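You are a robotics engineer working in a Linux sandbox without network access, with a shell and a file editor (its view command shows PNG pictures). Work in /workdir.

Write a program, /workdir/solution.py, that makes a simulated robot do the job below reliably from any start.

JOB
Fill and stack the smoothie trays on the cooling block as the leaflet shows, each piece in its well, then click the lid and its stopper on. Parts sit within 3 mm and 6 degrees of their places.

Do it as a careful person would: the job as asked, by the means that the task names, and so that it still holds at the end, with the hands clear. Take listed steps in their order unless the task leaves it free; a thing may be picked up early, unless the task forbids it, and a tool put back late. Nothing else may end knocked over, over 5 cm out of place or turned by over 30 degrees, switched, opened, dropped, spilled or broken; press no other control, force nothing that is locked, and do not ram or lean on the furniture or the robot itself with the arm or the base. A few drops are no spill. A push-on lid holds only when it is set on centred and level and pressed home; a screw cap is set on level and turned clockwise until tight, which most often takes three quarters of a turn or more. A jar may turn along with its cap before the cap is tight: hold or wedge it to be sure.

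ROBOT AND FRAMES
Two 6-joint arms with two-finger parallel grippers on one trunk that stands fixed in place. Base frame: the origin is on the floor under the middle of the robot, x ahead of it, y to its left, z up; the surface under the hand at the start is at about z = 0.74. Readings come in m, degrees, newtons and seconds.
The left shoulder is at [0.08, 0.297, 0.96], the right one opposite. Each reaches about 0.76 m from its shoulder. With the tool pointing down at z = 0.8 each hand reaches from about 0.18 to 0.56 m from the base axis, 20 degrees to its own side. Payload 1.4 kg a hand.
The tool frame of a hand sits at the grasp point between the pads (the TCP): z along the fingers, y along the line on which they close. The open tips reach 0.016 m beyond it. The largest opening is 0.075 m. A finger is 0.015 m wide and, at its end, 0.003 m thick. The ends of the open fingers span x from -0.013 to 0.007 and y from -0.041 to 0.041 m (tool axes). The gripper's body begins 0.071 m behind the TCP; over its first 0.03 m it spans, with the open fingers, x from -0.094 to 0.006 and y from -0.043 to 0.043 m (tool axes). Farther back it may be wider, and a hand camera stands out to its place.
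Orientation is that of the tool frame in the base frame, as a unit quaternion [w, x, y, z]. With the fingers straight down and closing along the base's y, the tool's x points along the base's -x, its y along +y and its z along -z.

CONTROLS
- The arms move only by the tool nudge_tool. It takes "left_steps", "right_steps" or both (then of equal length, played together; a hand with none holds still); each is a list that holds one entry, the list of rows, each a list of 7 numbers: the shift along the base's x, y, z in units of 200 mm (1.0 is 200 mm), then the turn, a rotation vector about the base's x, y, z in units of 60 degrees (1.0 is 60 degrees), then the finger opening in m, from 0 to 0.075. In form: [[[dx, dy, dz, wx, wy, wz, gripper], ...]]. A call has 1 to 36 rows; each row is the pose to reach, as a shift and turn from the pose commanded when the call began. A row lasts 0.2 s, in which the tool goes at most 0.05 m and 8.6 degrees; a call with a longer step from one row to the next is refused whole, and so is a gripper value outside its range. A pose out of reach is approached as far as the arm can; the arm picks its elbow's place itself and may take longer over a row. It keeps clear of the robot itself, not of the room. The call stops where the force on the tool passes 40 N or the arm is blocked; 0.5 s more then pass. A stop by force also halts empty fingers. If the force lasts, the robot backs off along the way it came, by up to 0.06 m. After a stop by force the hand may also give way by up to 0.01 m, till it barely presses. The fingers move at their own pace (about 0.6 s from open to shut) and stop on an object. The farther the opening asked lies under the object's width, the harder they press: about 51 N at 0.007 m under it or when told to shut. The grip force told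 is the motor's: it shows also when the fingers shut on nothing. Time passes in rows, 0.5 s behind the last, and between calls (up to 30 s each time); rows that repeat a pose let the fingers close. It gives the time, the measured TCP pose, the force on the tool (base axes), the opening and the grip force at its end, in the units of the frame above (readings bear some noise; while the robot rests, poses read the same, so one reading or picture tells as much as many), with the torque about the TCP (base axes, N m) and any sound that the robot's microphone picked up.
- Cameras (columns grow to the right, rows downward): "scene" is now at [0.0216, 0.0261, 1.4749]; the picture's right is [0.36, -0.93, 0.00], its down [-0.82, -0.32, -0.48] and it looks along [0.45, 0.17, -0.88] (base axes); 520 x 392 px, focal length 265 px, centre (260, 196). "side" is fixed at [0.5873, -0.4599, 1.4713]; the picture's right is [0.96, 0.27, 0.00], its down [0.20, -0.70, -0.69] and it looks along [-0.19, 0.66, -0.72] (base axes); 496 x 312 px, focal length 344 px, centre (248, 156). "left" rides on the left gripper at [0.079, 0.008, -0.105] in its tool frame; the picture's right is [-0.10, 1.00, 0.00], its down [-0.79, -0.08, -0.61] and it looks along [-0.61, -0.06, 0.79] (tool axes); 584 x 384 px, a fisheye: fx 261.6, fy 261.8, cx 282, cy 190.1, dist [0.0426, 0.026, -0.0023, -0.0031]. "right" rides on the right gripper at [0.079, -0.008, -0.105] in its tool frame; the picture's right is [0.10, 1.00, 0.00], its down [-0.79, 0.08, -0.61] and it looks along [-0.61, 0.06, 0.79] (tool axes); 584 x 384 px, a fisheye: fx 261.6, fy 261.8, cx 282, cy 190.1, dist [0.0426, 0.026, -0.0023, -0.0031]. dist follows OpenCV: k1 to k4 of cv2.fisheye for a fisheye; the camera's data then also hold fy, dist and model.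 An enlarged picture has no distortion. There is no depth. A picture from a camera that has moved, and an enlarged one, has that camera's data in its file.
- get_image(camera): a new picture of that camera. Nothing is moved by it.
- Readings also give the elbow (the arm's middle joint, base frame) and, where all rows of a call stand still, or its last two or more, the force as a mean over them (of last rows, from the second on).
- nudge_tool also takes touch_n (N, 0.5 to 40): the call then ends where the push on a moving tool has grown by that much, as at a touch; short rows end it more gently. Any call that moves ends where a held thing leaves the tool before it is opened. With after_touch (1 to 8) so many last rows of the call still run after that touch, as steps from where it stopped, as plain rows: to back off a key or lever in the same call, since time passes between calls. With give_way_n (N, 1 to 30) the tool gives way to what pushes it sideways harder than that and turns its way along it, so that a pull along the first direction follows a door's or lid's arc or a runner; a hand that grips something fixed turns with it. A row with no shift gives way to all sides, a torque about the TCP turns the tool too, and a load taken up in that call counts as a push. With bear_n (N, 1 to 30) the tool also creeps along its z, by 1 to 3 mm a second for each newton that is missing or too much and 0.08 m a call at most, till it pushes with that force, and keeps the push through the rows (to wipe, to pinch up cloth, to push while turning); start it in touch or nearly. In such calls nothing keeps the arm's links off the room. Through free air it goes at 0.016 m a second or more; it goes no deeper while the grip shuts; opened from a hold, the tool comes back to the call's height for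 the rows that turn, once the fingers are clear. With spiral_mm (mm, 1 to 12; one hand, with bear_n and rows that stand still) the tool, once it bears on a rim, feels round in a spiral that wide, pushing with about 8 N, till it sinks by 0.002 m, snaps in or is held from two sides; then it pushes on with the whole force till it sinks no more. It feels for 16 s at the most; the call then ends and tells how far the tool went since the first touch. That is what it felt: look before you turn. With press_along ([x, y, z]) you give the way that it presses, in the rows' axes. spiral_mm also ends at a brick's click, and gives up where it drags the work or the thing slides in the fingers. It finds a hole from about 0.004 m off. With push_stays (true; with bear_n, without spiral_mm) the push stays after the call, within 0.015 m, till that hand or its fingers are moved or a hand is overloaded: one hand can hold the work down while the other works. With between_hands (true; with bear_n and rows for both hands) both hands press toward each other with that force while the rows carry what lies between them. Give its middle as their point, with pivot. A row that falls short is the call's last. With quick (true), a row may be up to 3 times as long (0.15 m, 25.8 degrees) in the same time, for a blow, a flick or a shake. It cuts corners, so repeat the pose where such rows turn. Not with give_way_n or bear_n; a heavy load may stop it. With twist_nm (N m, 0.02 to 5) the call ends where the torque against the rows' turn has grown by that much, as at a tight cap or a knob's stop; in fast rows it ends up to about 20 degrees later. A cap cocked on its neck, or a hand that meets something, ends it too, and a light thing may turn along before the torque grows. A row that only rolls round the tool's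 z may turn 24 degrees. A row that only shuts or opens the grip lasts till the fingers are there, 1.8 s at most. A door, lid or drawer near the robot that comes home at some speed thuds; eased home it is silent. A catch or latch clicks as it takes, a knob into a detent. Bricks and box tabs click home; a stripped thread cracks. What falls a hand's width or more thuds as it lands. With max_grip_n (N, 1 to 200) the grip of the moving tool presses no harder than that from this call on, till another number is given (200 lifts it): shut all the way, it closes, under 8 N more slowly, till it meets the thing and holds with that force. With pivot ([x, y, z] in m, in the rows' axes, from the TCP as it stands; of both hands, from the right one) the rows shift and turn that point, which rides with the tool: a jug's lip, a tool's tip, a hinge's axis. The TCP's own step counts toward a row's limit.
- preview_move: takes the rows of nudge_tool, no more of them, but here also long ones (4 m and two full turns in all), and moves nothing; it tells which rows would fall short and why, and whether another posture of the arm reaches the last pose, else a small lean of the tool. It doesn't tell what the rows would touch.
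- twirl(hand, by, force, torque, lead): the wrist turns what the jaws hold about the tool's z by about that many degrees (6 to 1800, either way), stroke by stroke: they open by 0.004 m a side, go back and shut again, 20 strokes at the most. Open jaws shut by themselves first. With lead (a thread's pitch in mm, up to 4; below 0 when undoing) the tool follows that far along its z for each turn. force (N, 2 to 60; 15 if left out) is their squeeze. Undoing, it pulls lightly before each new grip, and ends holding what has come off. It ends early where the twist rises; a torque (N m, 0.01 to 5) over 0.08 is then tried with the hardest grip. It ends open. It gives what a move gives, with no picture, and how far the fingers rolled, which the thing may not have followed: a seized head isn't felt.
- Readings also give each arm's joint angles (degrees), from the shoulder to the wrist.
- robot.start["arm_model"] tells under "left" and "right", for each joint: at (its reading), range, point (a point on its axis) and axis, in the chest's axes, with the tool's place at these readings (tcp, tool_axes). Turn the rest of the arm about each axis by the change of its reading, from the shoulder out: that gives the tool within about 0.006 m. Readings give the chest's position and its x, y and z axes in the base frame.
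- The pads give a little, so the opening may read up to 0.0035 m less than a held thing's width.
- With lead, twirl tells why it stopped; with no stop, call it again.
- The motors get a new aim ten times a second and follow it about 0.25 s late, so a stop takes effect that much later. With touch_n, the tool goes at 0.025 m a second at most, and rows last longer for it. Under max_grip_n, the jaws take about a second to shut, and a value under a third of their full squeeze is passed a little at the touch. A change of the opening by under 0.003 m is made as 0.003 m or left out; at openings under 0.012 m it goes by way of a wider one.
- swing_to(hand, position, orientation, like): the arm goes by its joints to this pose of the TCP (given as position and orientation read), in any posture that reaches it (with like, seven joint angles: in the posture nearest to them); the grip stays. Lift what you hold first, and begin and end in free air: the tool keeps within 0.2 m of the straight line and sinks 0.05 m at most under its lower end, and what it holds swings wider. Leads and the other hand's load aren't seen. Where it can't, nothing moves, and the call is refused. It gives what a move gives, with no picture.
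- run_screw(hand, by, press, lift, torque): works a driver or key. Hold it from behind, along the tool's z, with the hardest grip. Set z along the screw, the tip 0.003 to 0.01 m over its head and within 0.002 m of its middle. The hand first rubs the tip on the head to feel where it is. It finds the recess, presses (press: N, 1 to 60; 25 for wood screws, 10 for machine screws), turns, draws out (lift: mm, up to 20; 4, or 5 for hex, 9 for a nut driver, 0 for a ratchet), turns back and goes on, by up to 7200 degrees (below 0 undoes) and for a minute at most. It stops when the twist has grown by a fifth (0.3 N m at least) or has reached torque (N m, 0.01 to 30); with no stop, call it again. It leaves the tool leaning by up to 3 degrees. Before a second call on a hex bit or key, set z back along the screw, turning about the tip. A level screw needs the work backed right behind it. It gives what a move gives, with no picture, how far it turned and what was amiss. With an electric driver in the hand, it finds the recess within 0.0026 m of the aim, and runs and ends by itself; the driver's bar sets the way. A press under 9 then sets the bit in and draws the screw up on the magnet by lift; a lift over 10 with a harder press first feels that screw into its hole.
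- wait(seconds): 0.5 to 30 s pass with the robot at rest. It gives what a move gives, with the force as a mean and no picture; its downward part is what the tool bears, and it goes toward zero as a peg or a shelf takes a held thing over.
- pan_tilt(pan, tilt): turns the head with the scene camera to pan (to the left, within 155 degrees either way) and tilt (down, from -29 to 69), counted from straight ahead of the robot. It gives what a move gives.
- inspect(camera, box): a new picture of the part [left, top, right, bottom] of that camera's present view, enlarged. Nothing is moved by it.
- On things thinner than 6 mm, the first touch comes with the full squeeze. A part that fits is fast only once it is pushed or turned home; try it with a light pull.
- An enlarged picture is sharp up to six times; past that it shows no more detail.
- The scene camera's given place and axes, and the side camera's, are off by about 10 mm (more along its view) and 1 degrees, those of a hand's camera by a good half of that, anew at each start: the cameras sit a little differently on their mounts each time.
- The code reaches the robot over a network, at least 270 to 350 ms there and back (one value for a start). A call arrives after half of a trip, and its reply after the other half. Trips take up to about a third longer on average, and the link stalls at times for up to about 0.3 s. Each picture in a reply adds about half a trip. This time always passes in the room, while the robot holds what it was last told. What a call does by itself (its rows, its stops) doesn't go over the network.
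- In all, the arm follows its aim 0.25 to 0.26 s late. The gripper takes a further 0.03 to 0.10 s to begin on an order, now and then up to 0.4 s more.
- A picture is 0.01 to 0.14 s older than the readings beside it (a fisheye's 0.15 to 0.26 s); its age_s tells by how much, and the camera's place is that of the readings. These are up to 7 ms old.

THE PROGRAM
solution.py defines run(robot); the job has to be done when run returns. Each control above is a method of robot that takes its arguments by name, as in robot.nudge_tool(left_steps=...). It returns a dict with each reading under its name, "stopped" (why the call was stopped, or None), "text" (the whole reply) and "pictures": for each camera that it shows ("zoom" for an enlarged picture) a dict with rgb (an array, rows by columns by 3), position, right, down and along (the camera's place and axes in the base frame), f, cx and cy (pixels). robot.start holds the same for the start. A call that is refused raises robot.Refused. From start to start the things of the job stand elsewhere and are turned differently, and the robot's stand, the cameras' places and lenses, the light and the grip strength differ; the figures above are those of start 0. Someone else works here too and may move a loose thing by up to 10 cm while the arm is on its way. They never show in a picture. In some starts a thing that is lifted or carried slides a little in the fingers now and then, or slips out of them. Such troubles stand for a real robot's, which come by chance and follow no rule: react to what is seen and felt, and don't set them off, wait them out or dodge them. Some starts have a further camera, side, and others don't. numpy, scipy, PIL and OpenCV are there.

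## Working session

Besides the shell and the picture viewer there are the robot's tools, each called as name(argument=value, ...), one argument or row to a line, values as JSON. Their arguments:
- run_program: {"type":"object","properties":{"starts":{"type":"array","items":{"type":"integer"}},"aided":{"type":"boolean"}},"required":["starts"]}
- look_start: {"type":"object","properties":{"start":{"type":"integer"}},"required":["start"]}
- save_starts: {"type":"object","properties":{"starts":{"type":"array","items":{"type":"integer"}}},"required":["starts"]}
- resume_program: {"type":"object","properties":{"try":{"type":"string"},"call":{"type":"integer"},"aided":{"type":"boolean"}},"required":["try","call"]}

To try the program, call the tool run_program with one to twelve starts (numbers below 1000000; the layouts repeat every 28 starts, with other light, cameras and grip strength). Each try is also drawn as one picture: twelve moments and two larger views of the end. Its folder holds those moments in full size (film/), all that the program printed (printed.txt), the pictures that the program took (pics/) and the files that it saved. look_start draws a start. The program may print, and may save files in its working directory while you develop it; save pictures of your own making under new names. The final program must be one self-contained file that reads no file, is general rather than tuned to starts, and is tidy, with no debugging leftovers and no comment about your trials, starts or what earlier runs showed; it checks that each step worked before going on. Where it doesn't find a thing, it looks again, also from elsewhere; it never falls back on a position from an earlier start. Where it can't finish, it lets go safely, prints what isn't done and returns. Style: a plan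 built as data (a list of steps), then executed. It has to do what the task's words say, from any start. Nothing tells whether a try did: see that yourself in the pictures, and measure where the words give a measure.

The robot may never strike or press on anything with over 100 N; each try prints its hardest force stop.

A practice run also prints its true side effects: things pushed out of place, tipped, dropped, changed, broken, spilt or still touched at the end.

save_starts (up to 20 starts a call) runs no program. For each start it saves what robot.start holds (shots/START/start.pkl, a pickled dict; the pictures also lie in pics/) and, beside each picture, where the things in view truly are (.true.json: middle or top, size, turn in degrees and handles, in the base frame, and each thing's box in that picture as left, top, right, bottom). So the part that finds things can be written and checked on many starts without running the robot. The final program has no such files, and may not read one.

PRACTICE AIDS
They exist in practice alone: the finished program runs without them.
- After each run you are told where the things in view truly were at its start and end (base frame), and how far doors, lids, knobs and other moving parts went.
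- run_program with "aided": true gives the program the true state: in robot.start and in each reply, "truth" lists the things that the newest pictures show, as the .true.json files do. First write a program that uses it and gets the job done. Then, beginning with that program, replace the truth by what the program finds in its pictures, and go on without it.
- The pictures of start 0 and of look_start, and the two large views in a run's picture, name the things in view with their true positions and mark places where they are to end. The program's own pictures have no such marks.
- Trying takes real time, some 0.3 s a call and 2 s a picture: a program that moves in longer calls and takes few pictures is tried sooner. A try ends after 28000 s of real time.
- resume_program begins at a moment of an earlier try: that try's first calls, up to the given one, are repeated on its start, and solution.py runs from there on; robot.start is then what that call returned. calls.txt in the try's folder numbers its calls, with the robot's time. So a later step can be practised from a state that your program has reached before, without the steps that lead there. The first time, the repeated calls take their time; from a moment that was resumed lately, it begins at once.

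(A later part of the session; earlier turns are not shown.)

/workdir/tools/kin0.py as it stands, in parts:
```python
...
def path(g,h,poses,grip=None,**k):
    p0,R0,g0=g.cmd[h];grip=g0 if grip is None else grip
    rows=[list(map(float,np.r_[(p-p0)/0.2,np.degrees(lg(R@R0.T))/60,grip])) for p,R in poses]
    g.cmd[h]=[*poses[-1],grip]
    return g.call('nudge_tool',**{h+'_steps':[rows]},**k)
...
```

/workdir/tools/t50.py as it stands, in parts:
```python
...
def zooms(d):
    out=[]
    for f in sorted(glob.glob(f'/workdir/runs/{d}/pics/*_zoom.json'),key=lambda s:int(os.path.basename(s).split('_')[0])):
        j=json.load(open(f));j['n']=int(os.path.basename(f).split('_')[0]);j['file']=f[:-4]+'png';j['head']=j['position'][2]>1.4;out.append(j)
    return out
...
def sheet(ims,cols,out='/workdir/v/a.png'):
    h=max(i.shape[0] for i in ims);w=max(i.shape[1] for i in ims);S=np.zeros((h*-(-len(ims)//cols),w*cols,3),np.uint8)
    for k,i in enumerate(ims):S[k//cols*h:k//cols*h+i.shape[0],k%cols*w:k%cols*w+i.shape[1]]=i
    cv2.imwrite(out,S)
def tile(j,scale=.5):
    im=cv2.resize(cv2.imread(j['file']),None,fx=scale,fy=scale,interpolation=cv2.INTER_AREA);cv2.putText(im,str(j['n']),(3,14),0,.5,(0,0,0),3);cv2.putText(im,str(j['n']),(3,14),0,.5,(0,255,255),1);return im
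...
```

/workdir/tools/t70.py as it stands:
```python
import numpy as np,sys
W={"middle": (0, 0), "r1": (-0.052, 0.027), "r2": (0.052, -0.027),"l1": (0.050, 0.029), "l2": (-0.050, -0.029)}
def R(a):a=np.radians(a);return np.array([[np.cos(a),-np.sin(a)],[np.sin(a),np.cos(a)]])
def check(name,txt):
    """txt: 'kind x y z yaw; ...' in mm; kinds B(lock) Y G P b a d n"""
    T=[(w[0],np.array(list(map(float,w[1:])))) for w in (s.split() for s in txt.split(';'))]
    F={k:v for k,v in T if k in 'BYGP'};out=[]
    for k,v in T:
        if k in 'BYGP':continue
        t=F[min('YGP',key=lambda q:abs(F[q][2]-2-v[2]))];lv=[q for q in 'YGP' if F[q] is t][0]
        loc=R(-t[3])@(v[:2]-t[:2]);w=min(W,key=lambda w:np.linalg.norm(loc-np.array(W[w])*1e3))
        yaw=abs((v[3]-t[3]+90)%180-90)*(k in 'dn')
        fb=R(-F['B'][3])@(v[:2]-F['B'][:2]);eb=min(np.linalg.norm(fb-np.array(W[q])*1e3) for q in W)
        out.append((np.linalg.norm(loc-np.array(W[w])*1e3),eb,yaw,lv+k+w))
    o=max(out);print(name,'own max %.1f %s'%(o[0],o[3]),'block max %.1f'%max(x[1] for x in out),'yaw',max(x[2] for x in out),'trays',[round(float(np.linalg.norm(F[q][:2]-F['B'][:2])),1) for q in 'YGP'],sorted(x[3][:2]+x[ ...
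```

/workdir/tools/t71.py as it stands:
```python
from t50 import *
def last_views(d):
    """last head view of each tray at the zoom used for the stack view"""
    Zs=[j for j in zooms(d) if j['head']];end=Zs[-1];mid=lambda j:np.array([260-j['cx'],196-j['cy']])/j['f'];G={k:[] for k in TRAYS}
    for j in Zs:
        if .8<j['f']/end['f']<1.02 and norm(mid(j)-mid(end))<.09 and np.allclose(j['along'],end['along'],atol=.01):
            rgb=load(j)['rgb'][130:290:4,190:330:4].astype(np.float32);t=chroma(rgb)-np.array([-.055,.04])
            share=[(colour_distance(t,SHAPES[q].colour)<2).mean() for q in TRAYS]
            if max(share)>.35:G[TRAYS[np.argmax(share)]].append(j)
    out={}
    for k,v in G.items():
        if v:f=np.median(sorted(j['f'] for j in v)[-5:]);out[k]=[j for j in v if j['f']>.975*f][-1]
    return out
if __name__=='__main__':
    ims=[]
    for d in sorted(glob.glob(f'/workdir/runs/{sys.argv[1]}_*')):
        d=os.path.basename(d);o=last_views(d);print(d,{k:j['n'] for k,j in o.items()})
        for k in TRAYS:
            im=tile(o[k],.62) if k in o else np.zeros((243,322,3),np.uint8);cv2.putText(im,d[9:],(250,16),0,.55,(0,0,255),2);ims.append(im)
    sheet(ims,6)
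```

run_program(
  starts=[85460,99470,100871,102272,103673,105074,106475,107876,109277,110678,112079,113480],
)

```text
start 85460: the program ran to its end; ended at 2305 s after 1236 calls; force stops 0; side effects: none; picture: runs/079_start85460/film.png
truly, at the start (base frame, m): cooling block middle [0.511, 0.139, 0.755], turned -29.0 degrees; yellow freezer tray middle [0.619, 0.513, 0.768], turned 74.0 degrees; banana round middle [0.432, -0.187, 0.76], turned 10.0 degrees; banana round middle [0.429, -0.129, 0.76], turned 13.0 degrees; banana round middle [0.432, -0.072, 0.76], turned 11.0 degrees; large date middle [0.484, -0.13, 0.758], turned -8.0 degrees; large date middle [0.485, -0.073, 0.758], turned 0.0 degrees; green freezer tray middle [0.54, 0.332, 0.768], turned 0.0 degrees; banana round middle [0.432, -0.018, 0.76], turned 11.0 degrees; dried apricot middle [0.377, -0.131, 0.758], turned -10.0 degrees; banana round middle [0.325, -0.254, 0.755], turned -100.0 degrees; brazil nut middle [0.485, -0.24, 0.758], turned -1.0 degrees; brazil nut middle [0.539, -0.249, 0.758], turned 44.0 degrees; pink freezer tray middle [0.377, 0.515, 0.768], turned -99.0 degrees; dried apricot middle [0.355, -0.068, 0.758], turned 161.0 degrees; banana round middle [0.489, -0.182, 0.76], turned -96.0 degrees
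truly, at the end (base frame, m): cooling block middle [0.511, 0.14, 0.755], turned -29.0 degrees; yellow freezer tray middle [0.511, 0.14, 0.783], turned -29.0 degrees; banana round middle [0.479, 0.189, 0.813], turned -118.0 degrees; banana round middle [0.542, 0.092, 0.782], turned -41.0 degrees; banana round middle [0.478, 0.19, 0.782], turned -81.0 degrees; large date middle [0.454, 0.139, 0.842], turned 151.0 degrees; large date middle [0.453, 0.139, 0.78], turned -28.0 degrees; green freezer tray middle [0.511, 0.14, 0.814], turned -30.0 degrees; banana round middle [0.512, 0.14, 0.782], turned 33.0 degrees; dried apricot middle [0.478, 0.19, 0.842], turned 180.0 degrees; banana round middle [0.542, 0.091, 0.813], turned -101.0 degrees; brazil nut middle [0.57, 0.141, 0.811], turned 150.0 degrees; brazil nut middle [0.452, 0.14, 0.811], turned -30.0 degrees; pink freezer tray middle [0.51, 0.14, 0.845], turned 150.0 degrees; dried apricot middle [0.511, 0.14, 0.811], turned -176.0 degrees; banana round middle [0.511, 0.139, 0.844], turned -33.0 degrees
All steps are done.

start 99470: the program ran to its end; ended at 2388 s after 1282 calls; force stops 0; side effects: none; picture: runs/079_start99470/film.png
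truly, at the start (base frame, m): cooling block middle [0.534, 0.189, 0.755], turned 160.0 degrees; yellow freezer tray middle [0.575, 0.57, 0.768], turned -90.0 degrees; banana round middle [0.432, -0.136, 0.76], turned 10.0 degrees; banana round middle [0.429, -0.078, 0.76], turned 13.0 degrees; banana round middle [0.432, -0.021, 0.76], turned 11.0 degrees; large date middle [0.524, -0.154, 0.758], turned 4.0 degrees; large date middle [0.485, -0.023, 0.758], turned 0.0 degrees; green freezer tray middle [0.536, 0.399, 0.768], turned -2.0 degrees; banana round middle [0.432, 0.032, 0.76], turned 11.0 degrees; dried apricot middle [0.377, -0.08, 0.758], turned -10.0 degrees; banana round middle [0.323, -0.152, 0.755], turned 174.0 degrees; brazil nut middle [0.519, -0.208, 0.758], turned -69.0 degrees; brazil nut middle [0.437, -0.203, 0.758], turned 155.0 degrees; pink freezer tray middle [0.415, 0.57, 0.768], turned -90.0 degrees; dried apricot middle [0.374, -0.024, 0.758], turned -18.0 degrees; banana round middle [0.376, -0.134, 0.76], turned -11.0 degrees
truly, at the end (base frame, m): cooling block middle [0.534, 0.189, 0.755], turned 160.0 degrees; yellow freezer tray middle [0.534, 0.19, 0.783], turned 160.0 degrees; banana round middle [0.532, 0.189, 0.844], turned 43.0 degrees; banana round middle [0.574, 0.146, 0.782], turned 47.0 degrees; banana round middle [0.494, 0.233, 0.782], turned 20.0 degrees; large date middle [0.476, 0.179, 0.842], turned -21.0 degrees; large date middle [0.477, 0.18, 0.78], turned -20.0 degrees; green freezer tray middle [0.534, 0.19, 0.814], turned -21.0 degrees; banana round middle [0.533, 0.189, 0.782], turned 11.0 degrees; dried apricot middle [0.494, 0.233, 0.842], turned -81.0 degrees; banana round middle [0.572, 0.145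, 0.813], turned -109.0 degrees; brazil nut middle [0.477, 0.18, 0.811], turned 159.0 degrees; brazil nut middle [0.59, 0.2, 0.811], turned -21.0 degrees; pink freezer tray middle [0.534, 0.189, 0.845], turned 159.0 degrees; dried apricot middle [0.532, 0.191, 0.811], turned 40.0 degrees; banana round middle [0.494, 0.234, 0.813], turned 61.0 degrees
banana in the yellow tray (middle): the banana is no longer where it was
nut in the green tray (long 2): the fingers did not get round the nut
All steps are done.

start 100871: the program ran to its end; ended at 2172 s after 1130 calls; force stops 0; side effects: none; picture: runs/079_start100871/film.png
truly, at the start (base frame, m): cooling block middle [0.456, 0.102, 0.755], turned -178.0 degrees; yellow freezer tray middle [0.525, 0.47, 0.768], turned -90.0 degrees; banana round middle [0.328, -0.277, 0.76], turned 12.0 degrees; banana round middle [0.348, -0.224, 0.76], turned -8.0 degrees; banana round middle [0.382, -0.122, 0.76], turned 11.0 degrees; large date middle [0.434, -0.18, 0.758], turned -8.0 degrees; large date middle [0.435, -0.123, 0.758], turned 0.0 degrees; green freezer tray middle [0.49, 0.282, 0.768], turned 0.0 degrees; banana round middle [0.382, -0.068, 0.76], turned 11.0 degrees; dried apricot middle [0.271, -0.202, 0.751], turned -16.0 degrees; banana round middle [0.272, -0.267, 0.755], turned -126.0 degrees; brazil nut middle [0.435, -0.29, 0.758], turned -1.0 degrees; brazil nut middle [0.58, -0.313, 0.758], turned 166.0 degrees; pink freezer tray middle [0.356, 0.532, 0.768], turned -72.0 degrees; dried apricot middle [0.324, -0.149, 0.758], turned 96.0 degrees; banana round middle [0.441, -0.238, 0.76], turned 116.0 degrees
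truly, at the end (base frame, m): cooling block middle [0.456, 0.102, 0.755], turned -178.0 degrees; yellow freezer tray middle [0.456, 0.103, 0.783], turned -178.0 degrees; banana round middle [0.51, 0.078, 0.813], turned 165.0 degrees; banana round middle [0.508, 0.077, 0.782], turned 25.0 degrees; banana round middle [0.402, 0.128, 0.782], turned -29.0 degrees; large date middle [0.407, 0.071, 0.842], turned 2.0 degrees; large date middle [0.504, 0.133, 0.78], turned 2.0 degrees; green freezer tray middle [0.456, 0.103, 0.814], turned 2.0 degrees; banana round middle [0.456, 0.102, 0.782], turned 22.0 degrees; dried apricot middle [0.509, 0.078, 0.842], turned -124.0 degrees; banana round middle [0.457, 0.102, 0.844], turned -159.0 degrees; brazil nut middle [0.505, 0.134, 0.811], turned -178.0 degrees; brazil nut middle [0.407, 0.072, 0.811], turned -177.0 degrees; pink freezer tray middle [0.456, 0.103, 0.845], turned -178.0 degrees; dried apricot middle [0.404, 0.126, 0.842], turned 123.0 degrees; banana round middle [0.404, 0.128, 0.813], turned -164.0 degrees
date in the yellow tray (long 1): the fingers did not get round the date
nut in the green tray (long 2): the nut is no longer where it was
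All steps are done.

start 102272: the program ran to its end; ended at 1813 s after 941 calls; force stops 0; side effects: none; picture: runs/079_start102272/film.png
truly, at the start (base frame, m): cooling block middle [0.347, 0.09, 0.755], turned 18.0 degrees; yellow freezer tray middle [0.523, 0.47, 0.768], turned -14.0 degrees; banana round middle [0.332, -0.237, 0.76], turned 10.0 degrees; banana round middle [0.329, -0.179, 0.76], turned 13.0 degrees; banana round middle [0.332, -0.122, 0.76], turned 11.0 degrees; large date middle [0.384, -0.18, 0.758], turned -8.0 degrees; large date middle [0.385, -0.123, 0.758], turned 0.0 degrees; green freezer tray middle [0.44, 0.282, 0.768], turned 0.0 degrees; banana round middle [0.332, -0.068, 0.76], turned 11.0 degrees; dried apricot middle [0.277, -0.181, 0.758], turned -10.0 degrees; banana round middle [0.276, -0.29, 0.76], turned -16.0 degrees; brazil nut middle [0.385, -0.29, 0.758], turned -1.0 degrees; brazil nut middle [0.386, -0.238, 0.758], turned 1.0 degrees; pink freezer tray middle [0.315, 0.47, 0.768], turned -90.0 degrees; dried apricot middle [0.274, -0.124, 0.758], turned -18.0 degrees; banana round middle [0.276, -0.234, 0.76], turned -11.0 degrees
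truly, at the end (base frame, m): cooling block middle [0.347, 0.09, 0.755], turned 18.0 degrees; yellow freezer tray middle [0.348, 0.091, 0.783], turned 18.0 degrees; banana round middle [0.291, 0.101, 0.813], turned -32.0 degrees; banana round middle [0.29, 0.1, 0.782], turned -43.0 degrees; banana round middle [0.406, 0.081, 0.782], turned 1.0 degrees; large date middle [0.389, 0.133, 0.842], turned 17.0 degrees; large date middle [0.387, 0.133, 0.78], turned 17.0 degrees; green freezer tray middle [0.348, 0.09, 0.814], turned 18.0 degrees; banana round middle [0.348, 0.09, 0.782], turned -51.0 degrees; dried apricot middle [0.406, 0.081, 0.842], turned -83.0 degrees; banana round middle [0.407, 0.08, 0.813], turned 112.0 degrees; brazil nut middle [0.386, 0.133, 0.811], turned 18.0 degrees; brazil nut middle [0.309, 0.047, 0.811], turned 18.0 degrees; pink freezer tray middle [0.349, 0.09, 0.845], turned -163.0 degrees; dried apricot middle [0.293, 0.102, 0.842], turned 48.0 degrees; banana round middle [0.35, 0.091, 0.844], turned -52.0 degrees
date in the yellow tray (long 2): the date is no longer where it was
All steps are done.

start 103673: the program ran to its end; ended at 2143 s after 1148 calls; force stops 0; side effects: none; picture: runs/079_start103673/film.png
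truly, at the start (base frame, m): cooling block middle [0.431, 0.138, 0.755], turned -78.0 degrees; yellow freezer tray middle [0.484, 0.522, 0.768], turned -2.0 degrees; banana round middle [0.332, -0.187, 0.76], turned 10.0 degrees; banana round middle [0.437, -0.254, 0.76], turned 15.0 degrees; banana round middle [0.332, -0.072, 0.76], turned 11.0 degrees; large date middle [0.384, -0.13, 0.758], turned -8.0 degrees; large date middle [0.385, -0.073, 0.758], turned 0.0 degrees; green freezer tray middle [0.421, 0.34, 0.768], turned -3.0 degrees; banana round middle [0.332, -0.018, 0.76], turned 11.0 degrees; dried apricot middle [0.277, -0.131, 0.758], turned -10.0 degrees; banana round middle [0.276, -0.24, 0.76], turned -16.0 degrees; brazil nut middle [0.392, -0.251, 0.758], turned -95.0 degrees; brazil nut middle [0.386, -0.188, 0.758], turned 1.0 degrees; pink freezer tray middle [0.306, 0.534, 0.768], turned -93.0 degrees; dried apricot middle [0.274, -0.074, 0.758], turned -18.0 degrees; banana round middle [0.276, -0.184, 0.76], turned -11.0 degrees
truly, at the end (base frame, m): cooling block middle [0.431, 0.138, 0.755], turned -78.0 degrees; yellow freezer tray middle [0.43, 0.139, 0.783], turned -78.0 degrees; banana round middle [0.415, 0.082, 0.813], turned -5.0 degrees; banana round middle [0.429, 0.138, 0.844], turned 56.0 degrees; banana round middle [0.444, 0.195, 0.782], turned 48.0 degrees; large date middle [0.468, 0.095, 0.842], turned -77.0 degrees; large date middle [0.392, 0.18, 0.78], turned -77.0 degrees; green freezer tray middle [0.431, 0.139, 0.814], turned -78.0 degrees; banana round middle [0.43, 0.139, 0.782], turned 66.0 degrees; dried apricot middle [0.446, 0.195, 0.842], turned 74.0 degrees; banana round middle [0.446, 0.195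, 0.813], turned 67.0 degrees; brazil nut middle [0.469, 0.095, 0.811], turned 102.0 degrees; brazil nut middle [0.392, 0.182, 0.811], turned -78.0 degrees; pink freezer tray middle [0.43, 0.138, 0.845], turned 102.0 degrees; dried apricot middle [0.43, 0.139, 0.811], turned 3.0 degrees; banana round middle [0.414, 0.082, 0.782], turned 54.0 degrees
date in the yellow tray (long 1): the fingers did not close on the date
banana in the yellow tray (round 1): the banana is no longer where it was
All steps are done.

start 105074: the program ran to its end; ended at 2166 s after 1171 calls; force stops 0; side effects: none; picture: runs/079_start105074/film.png
truly, at the start (base frame, m): cooling block middle [0.396, 0.142, 0.755], turned -162.0 degrees; yellow freezer tray middle [0.62, 0.516, 0.766], turned 77.0 degrees; banana round middle [0.447, -0.215, 0.76], turned 49.0 degrees; banana round middle [0.379, -0.128, 0.76], turned 13.0 degrees; banana round middle [0.382, -0.071, 0.76], turned 11.0 degrees; large date middle [0.44, -0.14, 0.758], turned 68.0 degrees; large date middle [0.435, -0.073, 0.758], turned 0.0 degrees; green freezer tray middle [0.49, 0.332, 0.768], turned 0.0 degrees; banana round middle [0.382, -0.018, 0.76], turned 11.0 degrees; dried apricot middle [0.327, -0.13, 0.758], turned -10.0 degrees; banana round middle [0.326, -0.24, 0.76], turned -16.0 degrees; brazil nut middle [0.606, -0.271, 0.758], turned 15.0 degrees; brazil nut middle [0.508, -0.24, 0.758], turned -102.0 degrees; pink freezer tray middle [0.365, 0.52, 0.768], turned -90.0 degrees; dried apricot middle [0.275, -0.06, 0.753], turned 73.0 degrees; banana round middle [0.275, -0.177, 0.755], turned -6.0 degrees
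truly, at the end (base frame, m): cooling block middle [0.396, 0.143, 0.755], turned -162.0 degrees; yellow freezer tray middle [0.396, 0.143, 0.783], turned 18.0 degrees; banana round middle [0.397, 0.144, 0.844], turned 44.0 degrees; banana round middle [0.454, 0.134, 0.782], turned 35.0 degrees; banana round middle [0.339, 0.153, 0.782], turned -52.0 degrees; large date middle [0.357, 0.101, 0.842], turned 17.0 degrees; large date middle [0.358, 0.101, 0.78], turned 18.0 degrees; green freezer tray middle [0.396, 0.143, 0.814], turned 18.0 degrees; banana round middle [0.396, 0.144, 0.782], turned -60.0 degrees; dried apricot middle [0.339, 0.154, 0.842], turned 102.0 degrees; banana round middle [0.455, 0.133, 0.813], turned 0.0 degrees; brazil nut middle [0.358, 0.101, 0.811], turned 16.0 degrees; brazil nut middle [0.435, 0.186, 0.811], turned 18.0 degrees; pink freezer tray middle [0.396, 0.144, 0.845], turned -163.0 degrees; dried apricot middle [0.454, 0.133, 0.842], turned -139.0 degrees; banana round middle [0.34, 0.153, 0.813], turned 42.0 degrees
stopper on the lid: the fingers did not get round the stopper
All steps are done.

start 106475: the program ran to its end; ended at 1973 s after 1055 calls; force stops 0; side effects: none; picture: runs/079_start106475/film.png
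truly, at the start (base frame, m): cooling block middle [0.43, 0.225, 0.755], turned 178.0 degrees; yellow freezer tray middle [0.652, 0.622, 0.768], turned -35.0 degrees; banana round middle [0.432, -0.086, 0.76], turned 10.0 degrees; banana round middle [0.379, -0.059, 0.76], turned -160.0 degrees; banana round middle [0.432, 0.029, 0.76], turned 11.0 degrees; large date middle [0.484, -0.03, 0.758], turned -8.0 degrees; large date middle [0.485, 0.027, 0.758], turned 0.0 degrees; green freezer tray middle [0.47, 0.41, 0.768], turned 25.0 degrees; banana round middle [0.432, 0.106, 0.76], turned 1.0 degrees; dried apricot middle [0.56, -0.116, 0.758], turned -136.0 degrees; banana round middle [0.376, -0.14, 0.76], turned -16.0 degrees; brazil nut middle [0.485, -0.139, 0.758], turned -1.0 degrees; brazil nut middle [0.5, -0.105, 0.758], turned -1.0 degrees; pink freezer tray middle [0.46, 0.647, 0.768], turned -89.0 degrees; dried apricot middle [0.374, 0.026, 0.758], turned -18.0 degrees; banana round middle [0.321, -0.041, 0.755], turned -124.0 degrees
truly, at the end (base frame, m): cooling block middle [0.43, 0.225, 0.755], turned 178.0 degrees; yellow freezer tray middle [0.431, 0.225, 0.783], turned -2.0 degrees; banana round middle [0.481, 0.197, 0.813], turned 3.0 degrees; banana round middle [0.379, 0.254, 0.782], turned 121.0 degrees; banana round middle [0.482, 0.198, 0.782], turned -139.0 degrees; large date middle [0.479, 0.253, 0.842], turned -1.0 degrees; large date middle [0.481, 0.252, 0.78], turned -1.0 degrees; green freezer tray middle [0.43, 0.225, 0.814], turned -2.0 degrees; banana round middle [0.43, 0.225, 0.782], turned -2.0 degrees; dried apricot middle [0.48, 0.196, 0.842], turned -32.0 degrees; banana round middle [0.43, 0.226, 0.844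], turned 20.0 degrees; brazil nut middle [0.48, 0.253, 0.811], turned -1.0 degrees; brazil nut middle [0.379, 0.197, 0.811], turned -2.0 degrees; pink freezer tray middle [0.43, 0.225, 0.845], turned 178.0 degrees; dried apricot middle [0.379, 0.253, 0.842], turned -73.0 degrees; banana round middle [0.378, 0.253, 0.813], turned -129.0 degrees
nut in the green tray (long 1): the nut is no longer where it was
lid on the pink tray: the fingers did not get round the lid
All steps are done.

start 107876: the program ran to its end; ended at 2177 s after 1103 calls; force stops 0; side effects: none; picture: runs/079_start107876/film.png
truly, at the start (base frame, m): cooling block middle [0.405, 0.185, 0.755], turned -88.0 degrees; yellow freezer tray middle [0.574, 0.572, 0.766], turned -105.0 degrees; banana round middle [0.332, -0.136, 0.76], turned 10.0 degrees; banana round middle [0.329, -0.078, 0.76], turned 13.0 degrees; banana round middle [0.332, -0.021, 0.76], turned 11.0 degrees; large date middle [0.384, -0.08, 0.758], turned -8.0 degrees; large date middle [0.385, -0.023, 0.758], turned 0.0 degrees; green freezer tray middle [0.44, 0.382, 0.768], turned 0.0 degrees; banana round middle [0.332, 0.032, 0.76], turned 11.0 degrees; dried apricot middle [0.277, -0.081, 0.758], turned -10.0 degrees; banana round middle [0.259, -0.146, 0.76], turned -145.0 degrees; brazil nut middle [0.385, -0.19, 0.758], turned -1.0 degrees; brazil nut middle [0.386, -0.138, 0.758], turned 1.0 degrees; pink freezer tray middle [0.297, 0.626, 0.768], turned -1.0 degrees; dried apricot middle [0.221, -0.024, 0.751], turned 62.0 degrees; banana round middle [0.224, -0.079, 0.755], turned 13.0 degrees
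truly, at the end (base frame, m): cooling block middle [0.405, 0.185, 0.755], turned -88.0 degrees; yellow freezer tray middle [0.404, 0.185, 0.783], turned -88.0 degrees; banana round middle [0.428, 0.238, 0.813], turned 56.0 degrees; banana round middle [0.43, 0.239, 0.782], turned 145.0 degrees; banana round middle [0.378, 0.133, 0.782], turned 152.0 degrees; large date middle [0.434, 0.135, 0.842], turned -87.0 degrees; large date middle [0.435, 0.136, 0.78], turned -87.0 degrees; green freezer tray middle [0.404, 0.186, 0.814], turned -88.0 degrees; banana round middle [0.404, 0.185, 0.782], turned 80.0 degrees; dried apricot middle [0.404, 0.185, 0.811], turned 31.0 degrees; banana round middle [0.379, 0.133, 0.813], turned -116.0 degrees; brazil nut middle [0.373, 0.235, 0.811], turned 92.0 degrees; brazil nut middle [0.434, 0.135, 0.811], turned -88.0 degrees; pink freezer tray middle [0.403, 0.185, 0.845], turned -88.0 degrees; dried apricot middle [0.428, 0.237, 0.842], turned -63.0 degrees; banana round middle [0.403, 0.185, 0.844], turned -142.0 degrees
All steps are done.

start 109277: the program ran to its end; ended at 2254 s after 1179 calls; force stops 0; side effects: none; picture: runs/079_start109277/film.png
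truly, at the start (base frame, m): cooling block middle [0.459, 0.183, 0.755], turned -88.0 degrees; yellow freezer tray middle [0.548, 0.569, 0.768], turned 66.0 degrees; banana round middle [0.348, -0.201, 0.76], turned 130.0 degrees; banana round middle [0.379, -0.079, 0.76], turned 13.0 degrees; banana round middle [0.431, -0.019, 0.76], turned 105.0 degrees; large date middle [0.447, -0.078, 0.758], turned -59.0 degrees; large date middle [0.263, -0.098, 0.749], turned 96.0 degrees; green freezer tray middle [0.488, 0.38, 0.768], turned 1.0 degrees; banana round middle [0.363, -0.005, 0.76], turned 68.0 degrees; dried apricot middle [0.327, -0.081, 0.758], turned -10.0 degrees; banana round middle [0.26, -0.198, 0.755], turned -101.0 degrees; brazil nut middle [0.435, -0.19, 0.758], turned -1.0 degrees; brazil nut middle [0.436, -0.138, 0.758], turned 1.0 degrees; pink freezer tray middle [0.361, 0.566, 0.768], turned -89.0 degrees; dried apricot middle [0.297, 0.015, 0.758], turned 154.0 degrees; banana round middle [0.326, -0.134, 0.76], turned -11.0 degrees
truly, at the end (base frame, m): cooling block middle [0.459, 0.183, 0.755], turned -88.0 degrees; yellow freezer tray middle [0.459, 0.183, 0.783], turned 92.0 degrees; banana round middle [0.435, 0.129, 0.813], turned 154.0 degrees; banana round middle [0.484, 0.237, 0.782], turned 56.0 degrees; banana round middle [0.458, 0.184, 0.782], turned 136.0 degrees; large date middle [0.489, 0.134, 0.78], turned -88.0 degrees; large date middle [0.49, 0.134, 0.842], turned 93.0 degrees; green freezer tray middle [0.459, 0.183, 0.814], turned -88.0 degrees; banana round middle [0.433, 0.129, 0.782], turned 97.0 degrees; dried apricot middle [0.486, 0.235, 0.842], turned 48.0 degrees; banana round middle [0.459,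 0.183, 0.844], turned 127.0 degrees; brazil nut middle [0.49, 0.133, 0.811], turned -88.0 degrees; brazil nut middle [0.429, 0.232, 0.811], turned -88.0 degrees; pink freezer tray middle [0.458, 0.182, 0.845], turned 92.0 degrees; dried apricot middle [0.434, 0.129, 0.842], turned -54.0 degrees; banana round middle [0.485, 0.236, 0.813], turned 48.0 degrees
All steps are done.

start 110678: the program ran to its end; ended at 2081 s after 1130 calls; force stops 0; side effects: none; picture: runs/079_start110678/film.png
truly, at the start (base frame, m): cooling block middle [0.382, 0.123, 0.755], turned -167.0 degrees; yellow freezer tray middle [0.471, 0.518, 0.768], turned -90.0 degrees; banana round middle [0.332, -0.186, 0.76], turned 10.0 degrees; banana round middle [0.329, -0.128, 0.76], turned 13.0 degrees; banana round middle [0.332, -0.071, 0.76], turned 11.0 degrees; large date middle [0.384, -0.13, 0.758], turned -8.0 degrees; large date middle [0.385, -0.073, 0.758], turned 0.0 degrees; green freezer tray middle [0.406, 0.333, 0.768], turned -168.0 degrees; banana round middle [0.332, -0.018, 0.76], turned 11.0 degrees; dried apricot middle [0.277, -0.131, 0.758], turned -10.0 degrees; banana round middle [0.276, -0.24, 0.76], turned -16.0 degrees; brazil nut middle [0.45, -0.236, 0.758], turned 128.0 degrees; brazil nut middle [0.359, -0.252, 0.758], turned 73.0 degrees; pink freezer tray middle [0.311, 0.519, 0.768], turned -90.0 degrees; dried apricot middle [0.222, -0.115, 0.751], turned 44.0 degrees; banana round middle [0.276, -0.184, 0.76], turned -11.0 degrees
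truly, at the end (base frame, m): cooling block middle [0.382, 0.123, 0.755], turned -167.0 degrees; yellow freezer tray middle [0.383, 0.123, 0.783], turned -167.0 degrees; banana round middle [0.439, 0.108, 0.813], turned 20.0 degrees; banana round middle [0.44, 0.109, 0.782], turned -22.0 degrees; banana round middle [0.326, 0.137, 0.782], turned -61.0 degrees; large date middle [0.424, 0.162, 0.842], turned 13.0 degrees; large date middle [0.34, 0.083, 0.78], turned 13.0 degrees; green freezer tray middle [0.382, 0.123, 0.814], turned -167.0 degrees; banana round middle [0.383, 0.123, 0.782], turned 43.0 degrees; dried apricot middle [0.325, 0.137, 0.842], turned -110.0 degrees; banana round middle [0.381, 0.124, 0.844], turned -44.0 degrees; brazil nut middle [0.34, 0.084, 0.811], turned -167.0 degrees; brazil nut middle [0.425, 0.163, 0.811], turned 13.0 degrees; pink freezer tray middle [0.382, 0.123, 0.845], turned -167.0 degrees; dried apricot middle [0.438, 0.108, 0.842], turned -51.0 degrees; banana round middle [0.326, 0.136, 0.813], turned -9.0 degrees
date in the pink tray (long 2): the fingers did not get round the date
date in the pink tray (long 2): the fingers did not get round the date
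All steps are done.

start 112079: the program ran to its end; ended at 2580 s after 1325 calls; force stops 0; side effects: none; picture: runs/079_start112079/film.png
truly, at the start (base frame, m): cooling block middle [0.461, 0.185, 0.755], turned -95.0 degrees; yellow freezer tray middle [0.525, 0.57, 0.768], turned -90.0 degrees; banana round middle [0.382, -0.137, 0.76], turned 10.0 degrees; banana round middle [0.335, -0.093, 0.76], turned -1.0 degrees; banana round middle [0.33, -0.02, 0.76], turned -115.0 degrees; large date middle [0.434, -0.08, 0.758], turned -8.0 degrees; large date middle [0.275, -0.09, 0.749], turned -93.0 degrees; green freezer tray middle [0.49, 0.382, 0.768], turned 0.0 degrees; banana round middle [0.348, 0.075, 0.755], turned -143.0 degrees; dried apricot middle [0.444, -0.023, 0.758], turned -102.0 degrees; banana round middle [0.274, -0.188, 0.755], turned 101.0 degrees; brazil nut middle [0.435, -0.19, 0.758], turned -1.0 degrees; brazil nut middle [0.436, -0.138, 0.758], turned 1.0 degrees; pink freezer tray middle [0.337, 0.56, 0.768], turned -74.0 degrees; dried apricot middle [0.271, -0.021, 0.751], turned -116.0 degrees; banana round middle [0.275, 0.059, 0.755], turned 150.0 degrees
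truly, at the end (base frame, m): cooling block middle [0.461, 0.185, 0.755], turned -95.0 degrees; yellow freezer tray middle [0.461, 0.185, 0.783], turned -95.0 degrees; banana round middle [0.429, 0.137, 0.813], turned 45.0 degrees; banana round middle [0.492, 0.233, 0.813], turned 43.0 degrees; banana round middle [0.492, 0.235, 0.782], turned -81.0 degrees; large date middle [0.486, 0.133, 0.78], turned -95.0 degrees; large date middle [0.436, 0.235, 0.842], turned 85.0 degrees; green freezer tray middle [0.461, 0.185, 0.814], turned -95.0 degrees; banana round middle [0.46, 0.185, 0.782], turned 20.0 degrees; dried apricot middle [0.46, 0.184, 0.811], turned -86.0 degrees; banana round middle [0.46, 0.184, 0.844], turned -169.0 degrees; brazil nut middle [0.484, 0.131, 0.811], turned -95.0 degrees; brazil nut middle [0.435, 0.238, 0.811], turned -95.0 degrees; pink freezer tray middle [0.46, 0.184, 0.845], turned -95.0 degrees; dried apricot middle [0.49, 0.234, 0.842], turned 8.0 degrees; banana round middle [0.429, 0.136, 0.782], turned -99.0 degrees
All steps are done.

start 113480: the program ran to its end; ended at 2842 s after 1467 calls; force stops 0; side effects: none; picture: runs/079_start113480/film.png
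truly, at the start (base frame, m): cooling block middle [0.391, 0.153, 0.755], turned 168.0 degrees; yellow freezer tray middle [0.525, 0.52, 0.768], turned -90.0 degrees; banana round middle [0.382, -0.187, 0.76], turned 10.0 degrees; banana round middle [0.379, -0.129, 0.76], turned 13.0 degrees; banana round middle [0.382, -0.072, 0.76], turned 11.0 degrees; large date middle [0.436, -0.049, 0.758], turned 141.0 degrees; large date middle [0.273, -0.074, 0.748], turned -99.0 degrees; green freezer tray middle [0.49, 0.332, 0.768], turned 0.0 degrees; banana round middle [0.272, -0.162, 0.755], turned 12.0 degrees; dried apricot middle [0.327, -0.131, 0.758], turned -10.0 degrees; banana round middle [0.437, -0.25, 0.76], turned -100.0 degrees; brazil nut middle [0.563, -0.257, 0.758], turned -132.0 degrees; brazil nut middle [0.447, 0.031, 0.751], turned 93.0 degrees; pink freezer tray middle [0.352, 0.546, 0.768], turned 177.0 degrees; dried apricot middle [0.324, -0.074, 0.758], turned -18.0 degrees; banana round middle [0.326, -0.184, 0.76], turned -11.0 degrees
truly, at the end (base frame, m): cooling block middle [0.391, 0.153, 0.755], turned 168.0 degrees; yellow freezer tray middle [0.39, 0.153, 0.783], turned 168.0 degrees; banana round middle [0.389, 0.153, 0.844], turned 41.0 degrees; banana round middle [0.346, 0.189, 0.782], turned -30.0 degrees; banana round middle [0.39, 0.153, 0.782], turned -52.0 degrees; large date middle [0.446, 0.171, 0.78], turned 170.0 degrees; large date middle [0.444, 0.17, 0.842], turned -12.0 degrees; green freezer tray middle [0.39, 0.153, 0.814], turned -12.0 degrees; banana round middle [0.435, 0.117, 0.813], turned -62.0 degrees; dried apricot middle [0.434, 0.114, 0.842], turned 3.0 degrees; banana round middle [0.345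, 0.191, 0.813], turned -32.0 degrees; brazil nut middle [0.334, 0.134, 0.811], turned 168.0 degrees; brazil nut middle [0.445, 0.17, 0.811], turned -13.0 degrees; pink freezer tray middle [0.391, 0.153, 0.845], turned 168.0 degrees; dried apricot middle [0.345, 0.19, 0.842], turned -106.0 degrees; banana round middle [0.435, 0.116, 0.782], turned -30.0 degrees
banana in the green tray (round 1): the banana is not in the hand as it should be
stopper on the lid: the stopper is not in the hand as it should be
All steps are done.
```

```bash
cd /workdir; tools/r <<'E'
from t70 import *
check('85460',"B 511 140 755 -29;Y 511 140 783 -29;b 479 189 813 0;b 542 92 782 0;b 478 190 782 0;d 454 139 842 151;d 453 139 780 -28;G 511 140 814 -30;b 512 140 782 0;a 478 190 842 0;b 542 91 813 0;n 570 141 811 150;n 452 140 811 -30;P 510 140 845 150;a 511 140 811 0;b 511 139 844 0")
check('99470',"B 534 189 755 160;Y 534 190 783 160;b 532 189 844 0;b 574 146 782 0;b 494 233 782 0;d 476 179 842 -21;d 477 180 780 -20;G 534 190 814 -21;b 533 189 782 0;a 494 233 842 0;b 572 145 813 0;n 477 180 811 159;n 590 200 811 -21;P 534 189 845 159;a 532 191 811 0;b 494 234 813 0")
check('100871',"B 456 102 755 -178;Y 456 103 783 -178;b 510 78 813 0;b 508 77 782 0;b 402 128 782 0;d 407 71 842 2;d 504 133 780 2;G 456 103 814 2;b 456 102 782 0;a 509 78 842 0;b 457 102 844 0;n 505 134 811 -178;n 407 72 811 -177;P 456 103 845 -178;a 404 126 842 0;b 404 128 813 0")
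check('102272',"B 347 90 755 18;Y 348 91 783 18;b 291 101 813 0;b 290 100 782 0;b 406 81 782 0;d 389 133 842 17;d 387 133 780 17;G 348 90 814 18;b 348 90 782 0;a 406 81 842 0;b 407 80 813 0;n 386 133 811 18;n 309 47 811 18;P 349 90 845 -163;a 293 102 842 0;b 350 91 844 0")
check('103673',"B 431 138 755 -78;Y 430 139 783 -78;b 415 82 813 0;b 429 138 844 0;b 444 195 782 0;d 468 95 842 -77;d 392 180 780 -77;G 431 139 814 -78;b 430 139 782 0;a 446 195 842 0;b 446 195 813 0;n 469 95 811 102;n 392 182 811 -78;P 430 138 845 102;a 430 139 811 0;b 414 82 782 0")
check('105074',"B 396 143 755 -162;Y 396 143 783 18;b 397 144 844 0;b 454 134 782 0;b 339 153 782 0;d 357 101 842 17;d 358 101 780 18;G 396 143 814 18;b 396 144 782 0;a 339 154 842 0;b 455 133 813 0;n 358 101 811 16;n 435 186 811 18;P 396 144 845 -163;a 454 133 842 0;b 340 153 813 0")
check('106475',"B 430 225 755 178;Y 431 225 783 -2;b 481 197 813 0;b 379 254 782 0;b 482 198 782 0;d 479 253 842 -1;d 481 252 780 -1;G 430 225 814 -2;b 430 225 782 0;a 480 196 842 0;b 430 226 844 0;n 480 253 811 -1;n 379 197 811 -2;P 430 225 845 178;a 379 253 842 0;b 378 253 813 0")
check('107876',"B 405 185 755 -88;Y 404 185 783 -88;b 428 238 813 0;b 430 239 782 0;b 378 133 782 0;d 434 135 842 -87;d 435 136 780 -87;G 404 186 814 -88;b 404 185 782 0;a 404 185 811 0;b 379 133 813 0;n 373 235 811 92;n 434 135 811 -88;P 403 185 845 -88;a 428 237 842 0;b 403 185 844 0")
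check('109277',"B 459 183 755 -88;Y 459 183 783 92;b 435 129 813 0;b 484 237 782 0;b 458 184 782 0;d 489 134 780 -88;d 490 134 842 93;G 459 183 814 -88;b 433 129 782 0;a 486 235 842 0;b 459 183 844 0;n 490 133 811 -88;n 429 232 811 -88;P 458 182 845 92;a 434 129 842 0;b 485 236 813 0")
check('110678',"B 382 123 755 -167;Y 383 123 783 -167;b 439 108 813 0;b 440 109 782 0;b 326 137 782 0;d 424 162 842 13;d 340 83 780 13;G 382 123 814 -167;b 383 123 782 0;a 325 137 842 0;b 381 124 844 0;n 340 84 811 -167;n 425 163 811 13;P 382 123 845 -167;a 438 108 842 0;b 326 136 813 0")
check('112079',"B 461 185 755 -95;Y 461 185 783 -95;b 429 137 813 0;b 492 233 813 0;b 492 235 782 0;d 486 133 780 -95;d 436 235 842 85;G 461 185 814 -95;b 460 185 782 0;a 460 184 811 0;b 460 184 844 0;n 484 131 811 -95;n 435 238 811 -95;P 460 184 845 -95;a 490 234 842 0;b 429 136 782 0")
check('113480',"B 391 153 755 168;Y 390 153 783 168;b 389 153 844 0;b 346 189 782 0;b 390 153 782 0;d 446 171 780 170;d 444 170 842 -12;G 390 153 814 -12;b 435 117 813 0;a 434 114 842 0;b 345 191 813 0;n 334 134 811 168;n 445 170 811 -13;P 391 153 845 168;a 345 190 842 0;b 435 116 782 0")
from t50 import *
ims=[]
for d in sorted(glob.glob('/workdir/runs/079_*')):
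    d=os.path.basename(d);j=[j for j in zooms(d) if j['head']][-1];im=tile(j,.9);cv2.putText(im,d[9:],(380,16),0,.55,(0,0,255),2);ims.append(im)
sheet(ims,4,'/workdir/v/b.png')
E
tools/r tools/t71.py 079
```

```text
85460 own max 2.0 Pdl1 block max 1.7 yaw 1.0 trays [0.0, 0.0, 1.0] ['Gam', 'Gbr', 'Gbr', 'Gnl', 'Gnl', 'Par', 'Pbm', 'Pdl', 'Ybm', 'Ybr', 'Ybr', 'Ydl']
99470 own max 2.2 Gamiddle block max 2.8 yaw 0.0 trays [1.0, 1.0, 0.0] ['Gam', 'Gbr', 'Gbr', 'Gnl', 'Gnl', 'Par', 'Pbm', 'Pdl', 'Ybm', 'Ybr', 'Ybr', 'Ydl']
100871 own max 2.4 Par2 block max 1.6 yaw 1.0 trays [1.0, 1.0, 1.0] ['Gbr', 'Gbr', 'Gnl', 'Gnl', 'Par', 'Par', 'Pbm', 'Pdl', 'Ybm', 'Ybr', 'Ybr', 'Ydl']
102272 own max 2.1 Par2 block max 4.5 yaw 1.0 trays [1.4, 1.0, 2.0] ['Gbr', 'Gbr', 'Gnl', 'Gnl', 'Par', 'Par', 'Pbm', 'Pdl', 'Ybm', 'Ybr', 'Ybr', 'Ydl']
103673 own max 2.0 Ydl2 block max 2.7 yaw 1.0 trays [1.4, 1.0, 1.0] ['Gam', 'Gbr', 'Gbr', 'Gnl', 'Gnl', 'Par', 'Pbm', 'Pdl', 'Ybm', 'Ybr', 'Ybr', 'Ydl']
105074 own max 1.8 Gbr1 block max 1.8 yaw 2.0 trays [0.0, 0.0, 1.0] ['Gbr', 'Gbr', 'Gnl', 'Gnl', 'Par', 'Par', 'Pbm', 'Pdl', 'Ybm', 'Ybr', 'Ybr', 'Ydl']
106475 own max 2.1 Pdl2 block max 2.1 yaw 1.0 trays [1.0, 0.0, 0.0] ['Gbr', 'Gbr', 'Gnl', 'Gnl', 'Par', 'Par', 'Pbm', 'Pdl', 'Ybm', 'Ybr', 'Ybr', 'Ydl']
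107876 own max 2.2 Gnl1 block max 2.4 yaw 1.0 trays [1.0, 1.4, 2.0] ['Gam', 'Gbr', 'Gbr', 'Gnl', 'Gnl', 'Par', 'Pbm', 'Pdl', 'Ybm', 'Ybr', 'Ybr', 'Ydl']
109277 own max 2.8 Par2 block max 2.0 yaw 1.0 trays [0.0, 0.0, 1.4] ['Gbr', 'Gbr', 'Gnl', 'Gnl', 'Par', 'Par', 'Pbm', 'Pdl', 'Ybm', 'Ybr', 'Ybr', 'Ydl']
110678 own max 1.8 Gbr2 block max 1.8 yaw 0.0 trays [1.0, 0.0, 0.0] ['Gbr', 'Gbr', 'Gnl', 'Gnl', 'Par', 'Par', 'Pbm', 'Pdl', 'Ybm', 'Ybr', 'Ybr', 'Ydl']
112079 own max 2.3 Gnl1 block max 2.5 yaw 0.0 trays [0.0, 0.0, 1.4] ['Gam', 'Gbr', 'Gbr', 'Gnl', 'Gnl', 'Par', 'Pbm', 'Pdl', 'Ybm', 'Ybr', 'Ybr', 'Ydl']
113480 own max 2.9 Par1 block max 2.9 yaw 2.0 trays [1.0, 1.0, 0.0] ['Gbr', 'Gbr', 'Gnl', 'Gnl', 'Par', 'Par', 'Pbm', 'Pdl', 'Ybm', 'Ybr', 'Ybr', 'Ydl']
079_start100871 {'yellow tray': 359, 'green tray': 727, 'pink tray': 1079}
079_start102272 {'yellow tray': 370, 'green tray': 584, 'pink tray': 926}
079_start103673 {'yellow tray': 469, 'green tray': 772, 'pink tray': 1088}
079_start105074 {'yellow tray': 403, 'green tray': 741, 'pink tray': 1099}
079_start106475 {'yellow tray': 334, 'green tray': 670, 'pink tray': 993}
079_start107876 {'yellow tray': 346, 'green tray': 643, 'pink tray': 1043}
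079_start109277 {'yellow tray': 340, 'green tray': 685, 'pink tray': 1118}
079_start110678 {'yellow tray': 380, 'green tray': 593, 'pink tray': 1095}
079_start112079 {'yellow tray': 361, 'green tray': 723, 'pink tray': 1264}
079_start113480 {'yellow tray': 422, 'green tray': 1008, 'pink tray': 1335}
079_start85460 {'yellow tray': 423, 'green tray': 810, 'pink tray': 1173}
079_start99470 {'yellow tray': 366, 'green tray': 780, 'pink tray': 1216}
```

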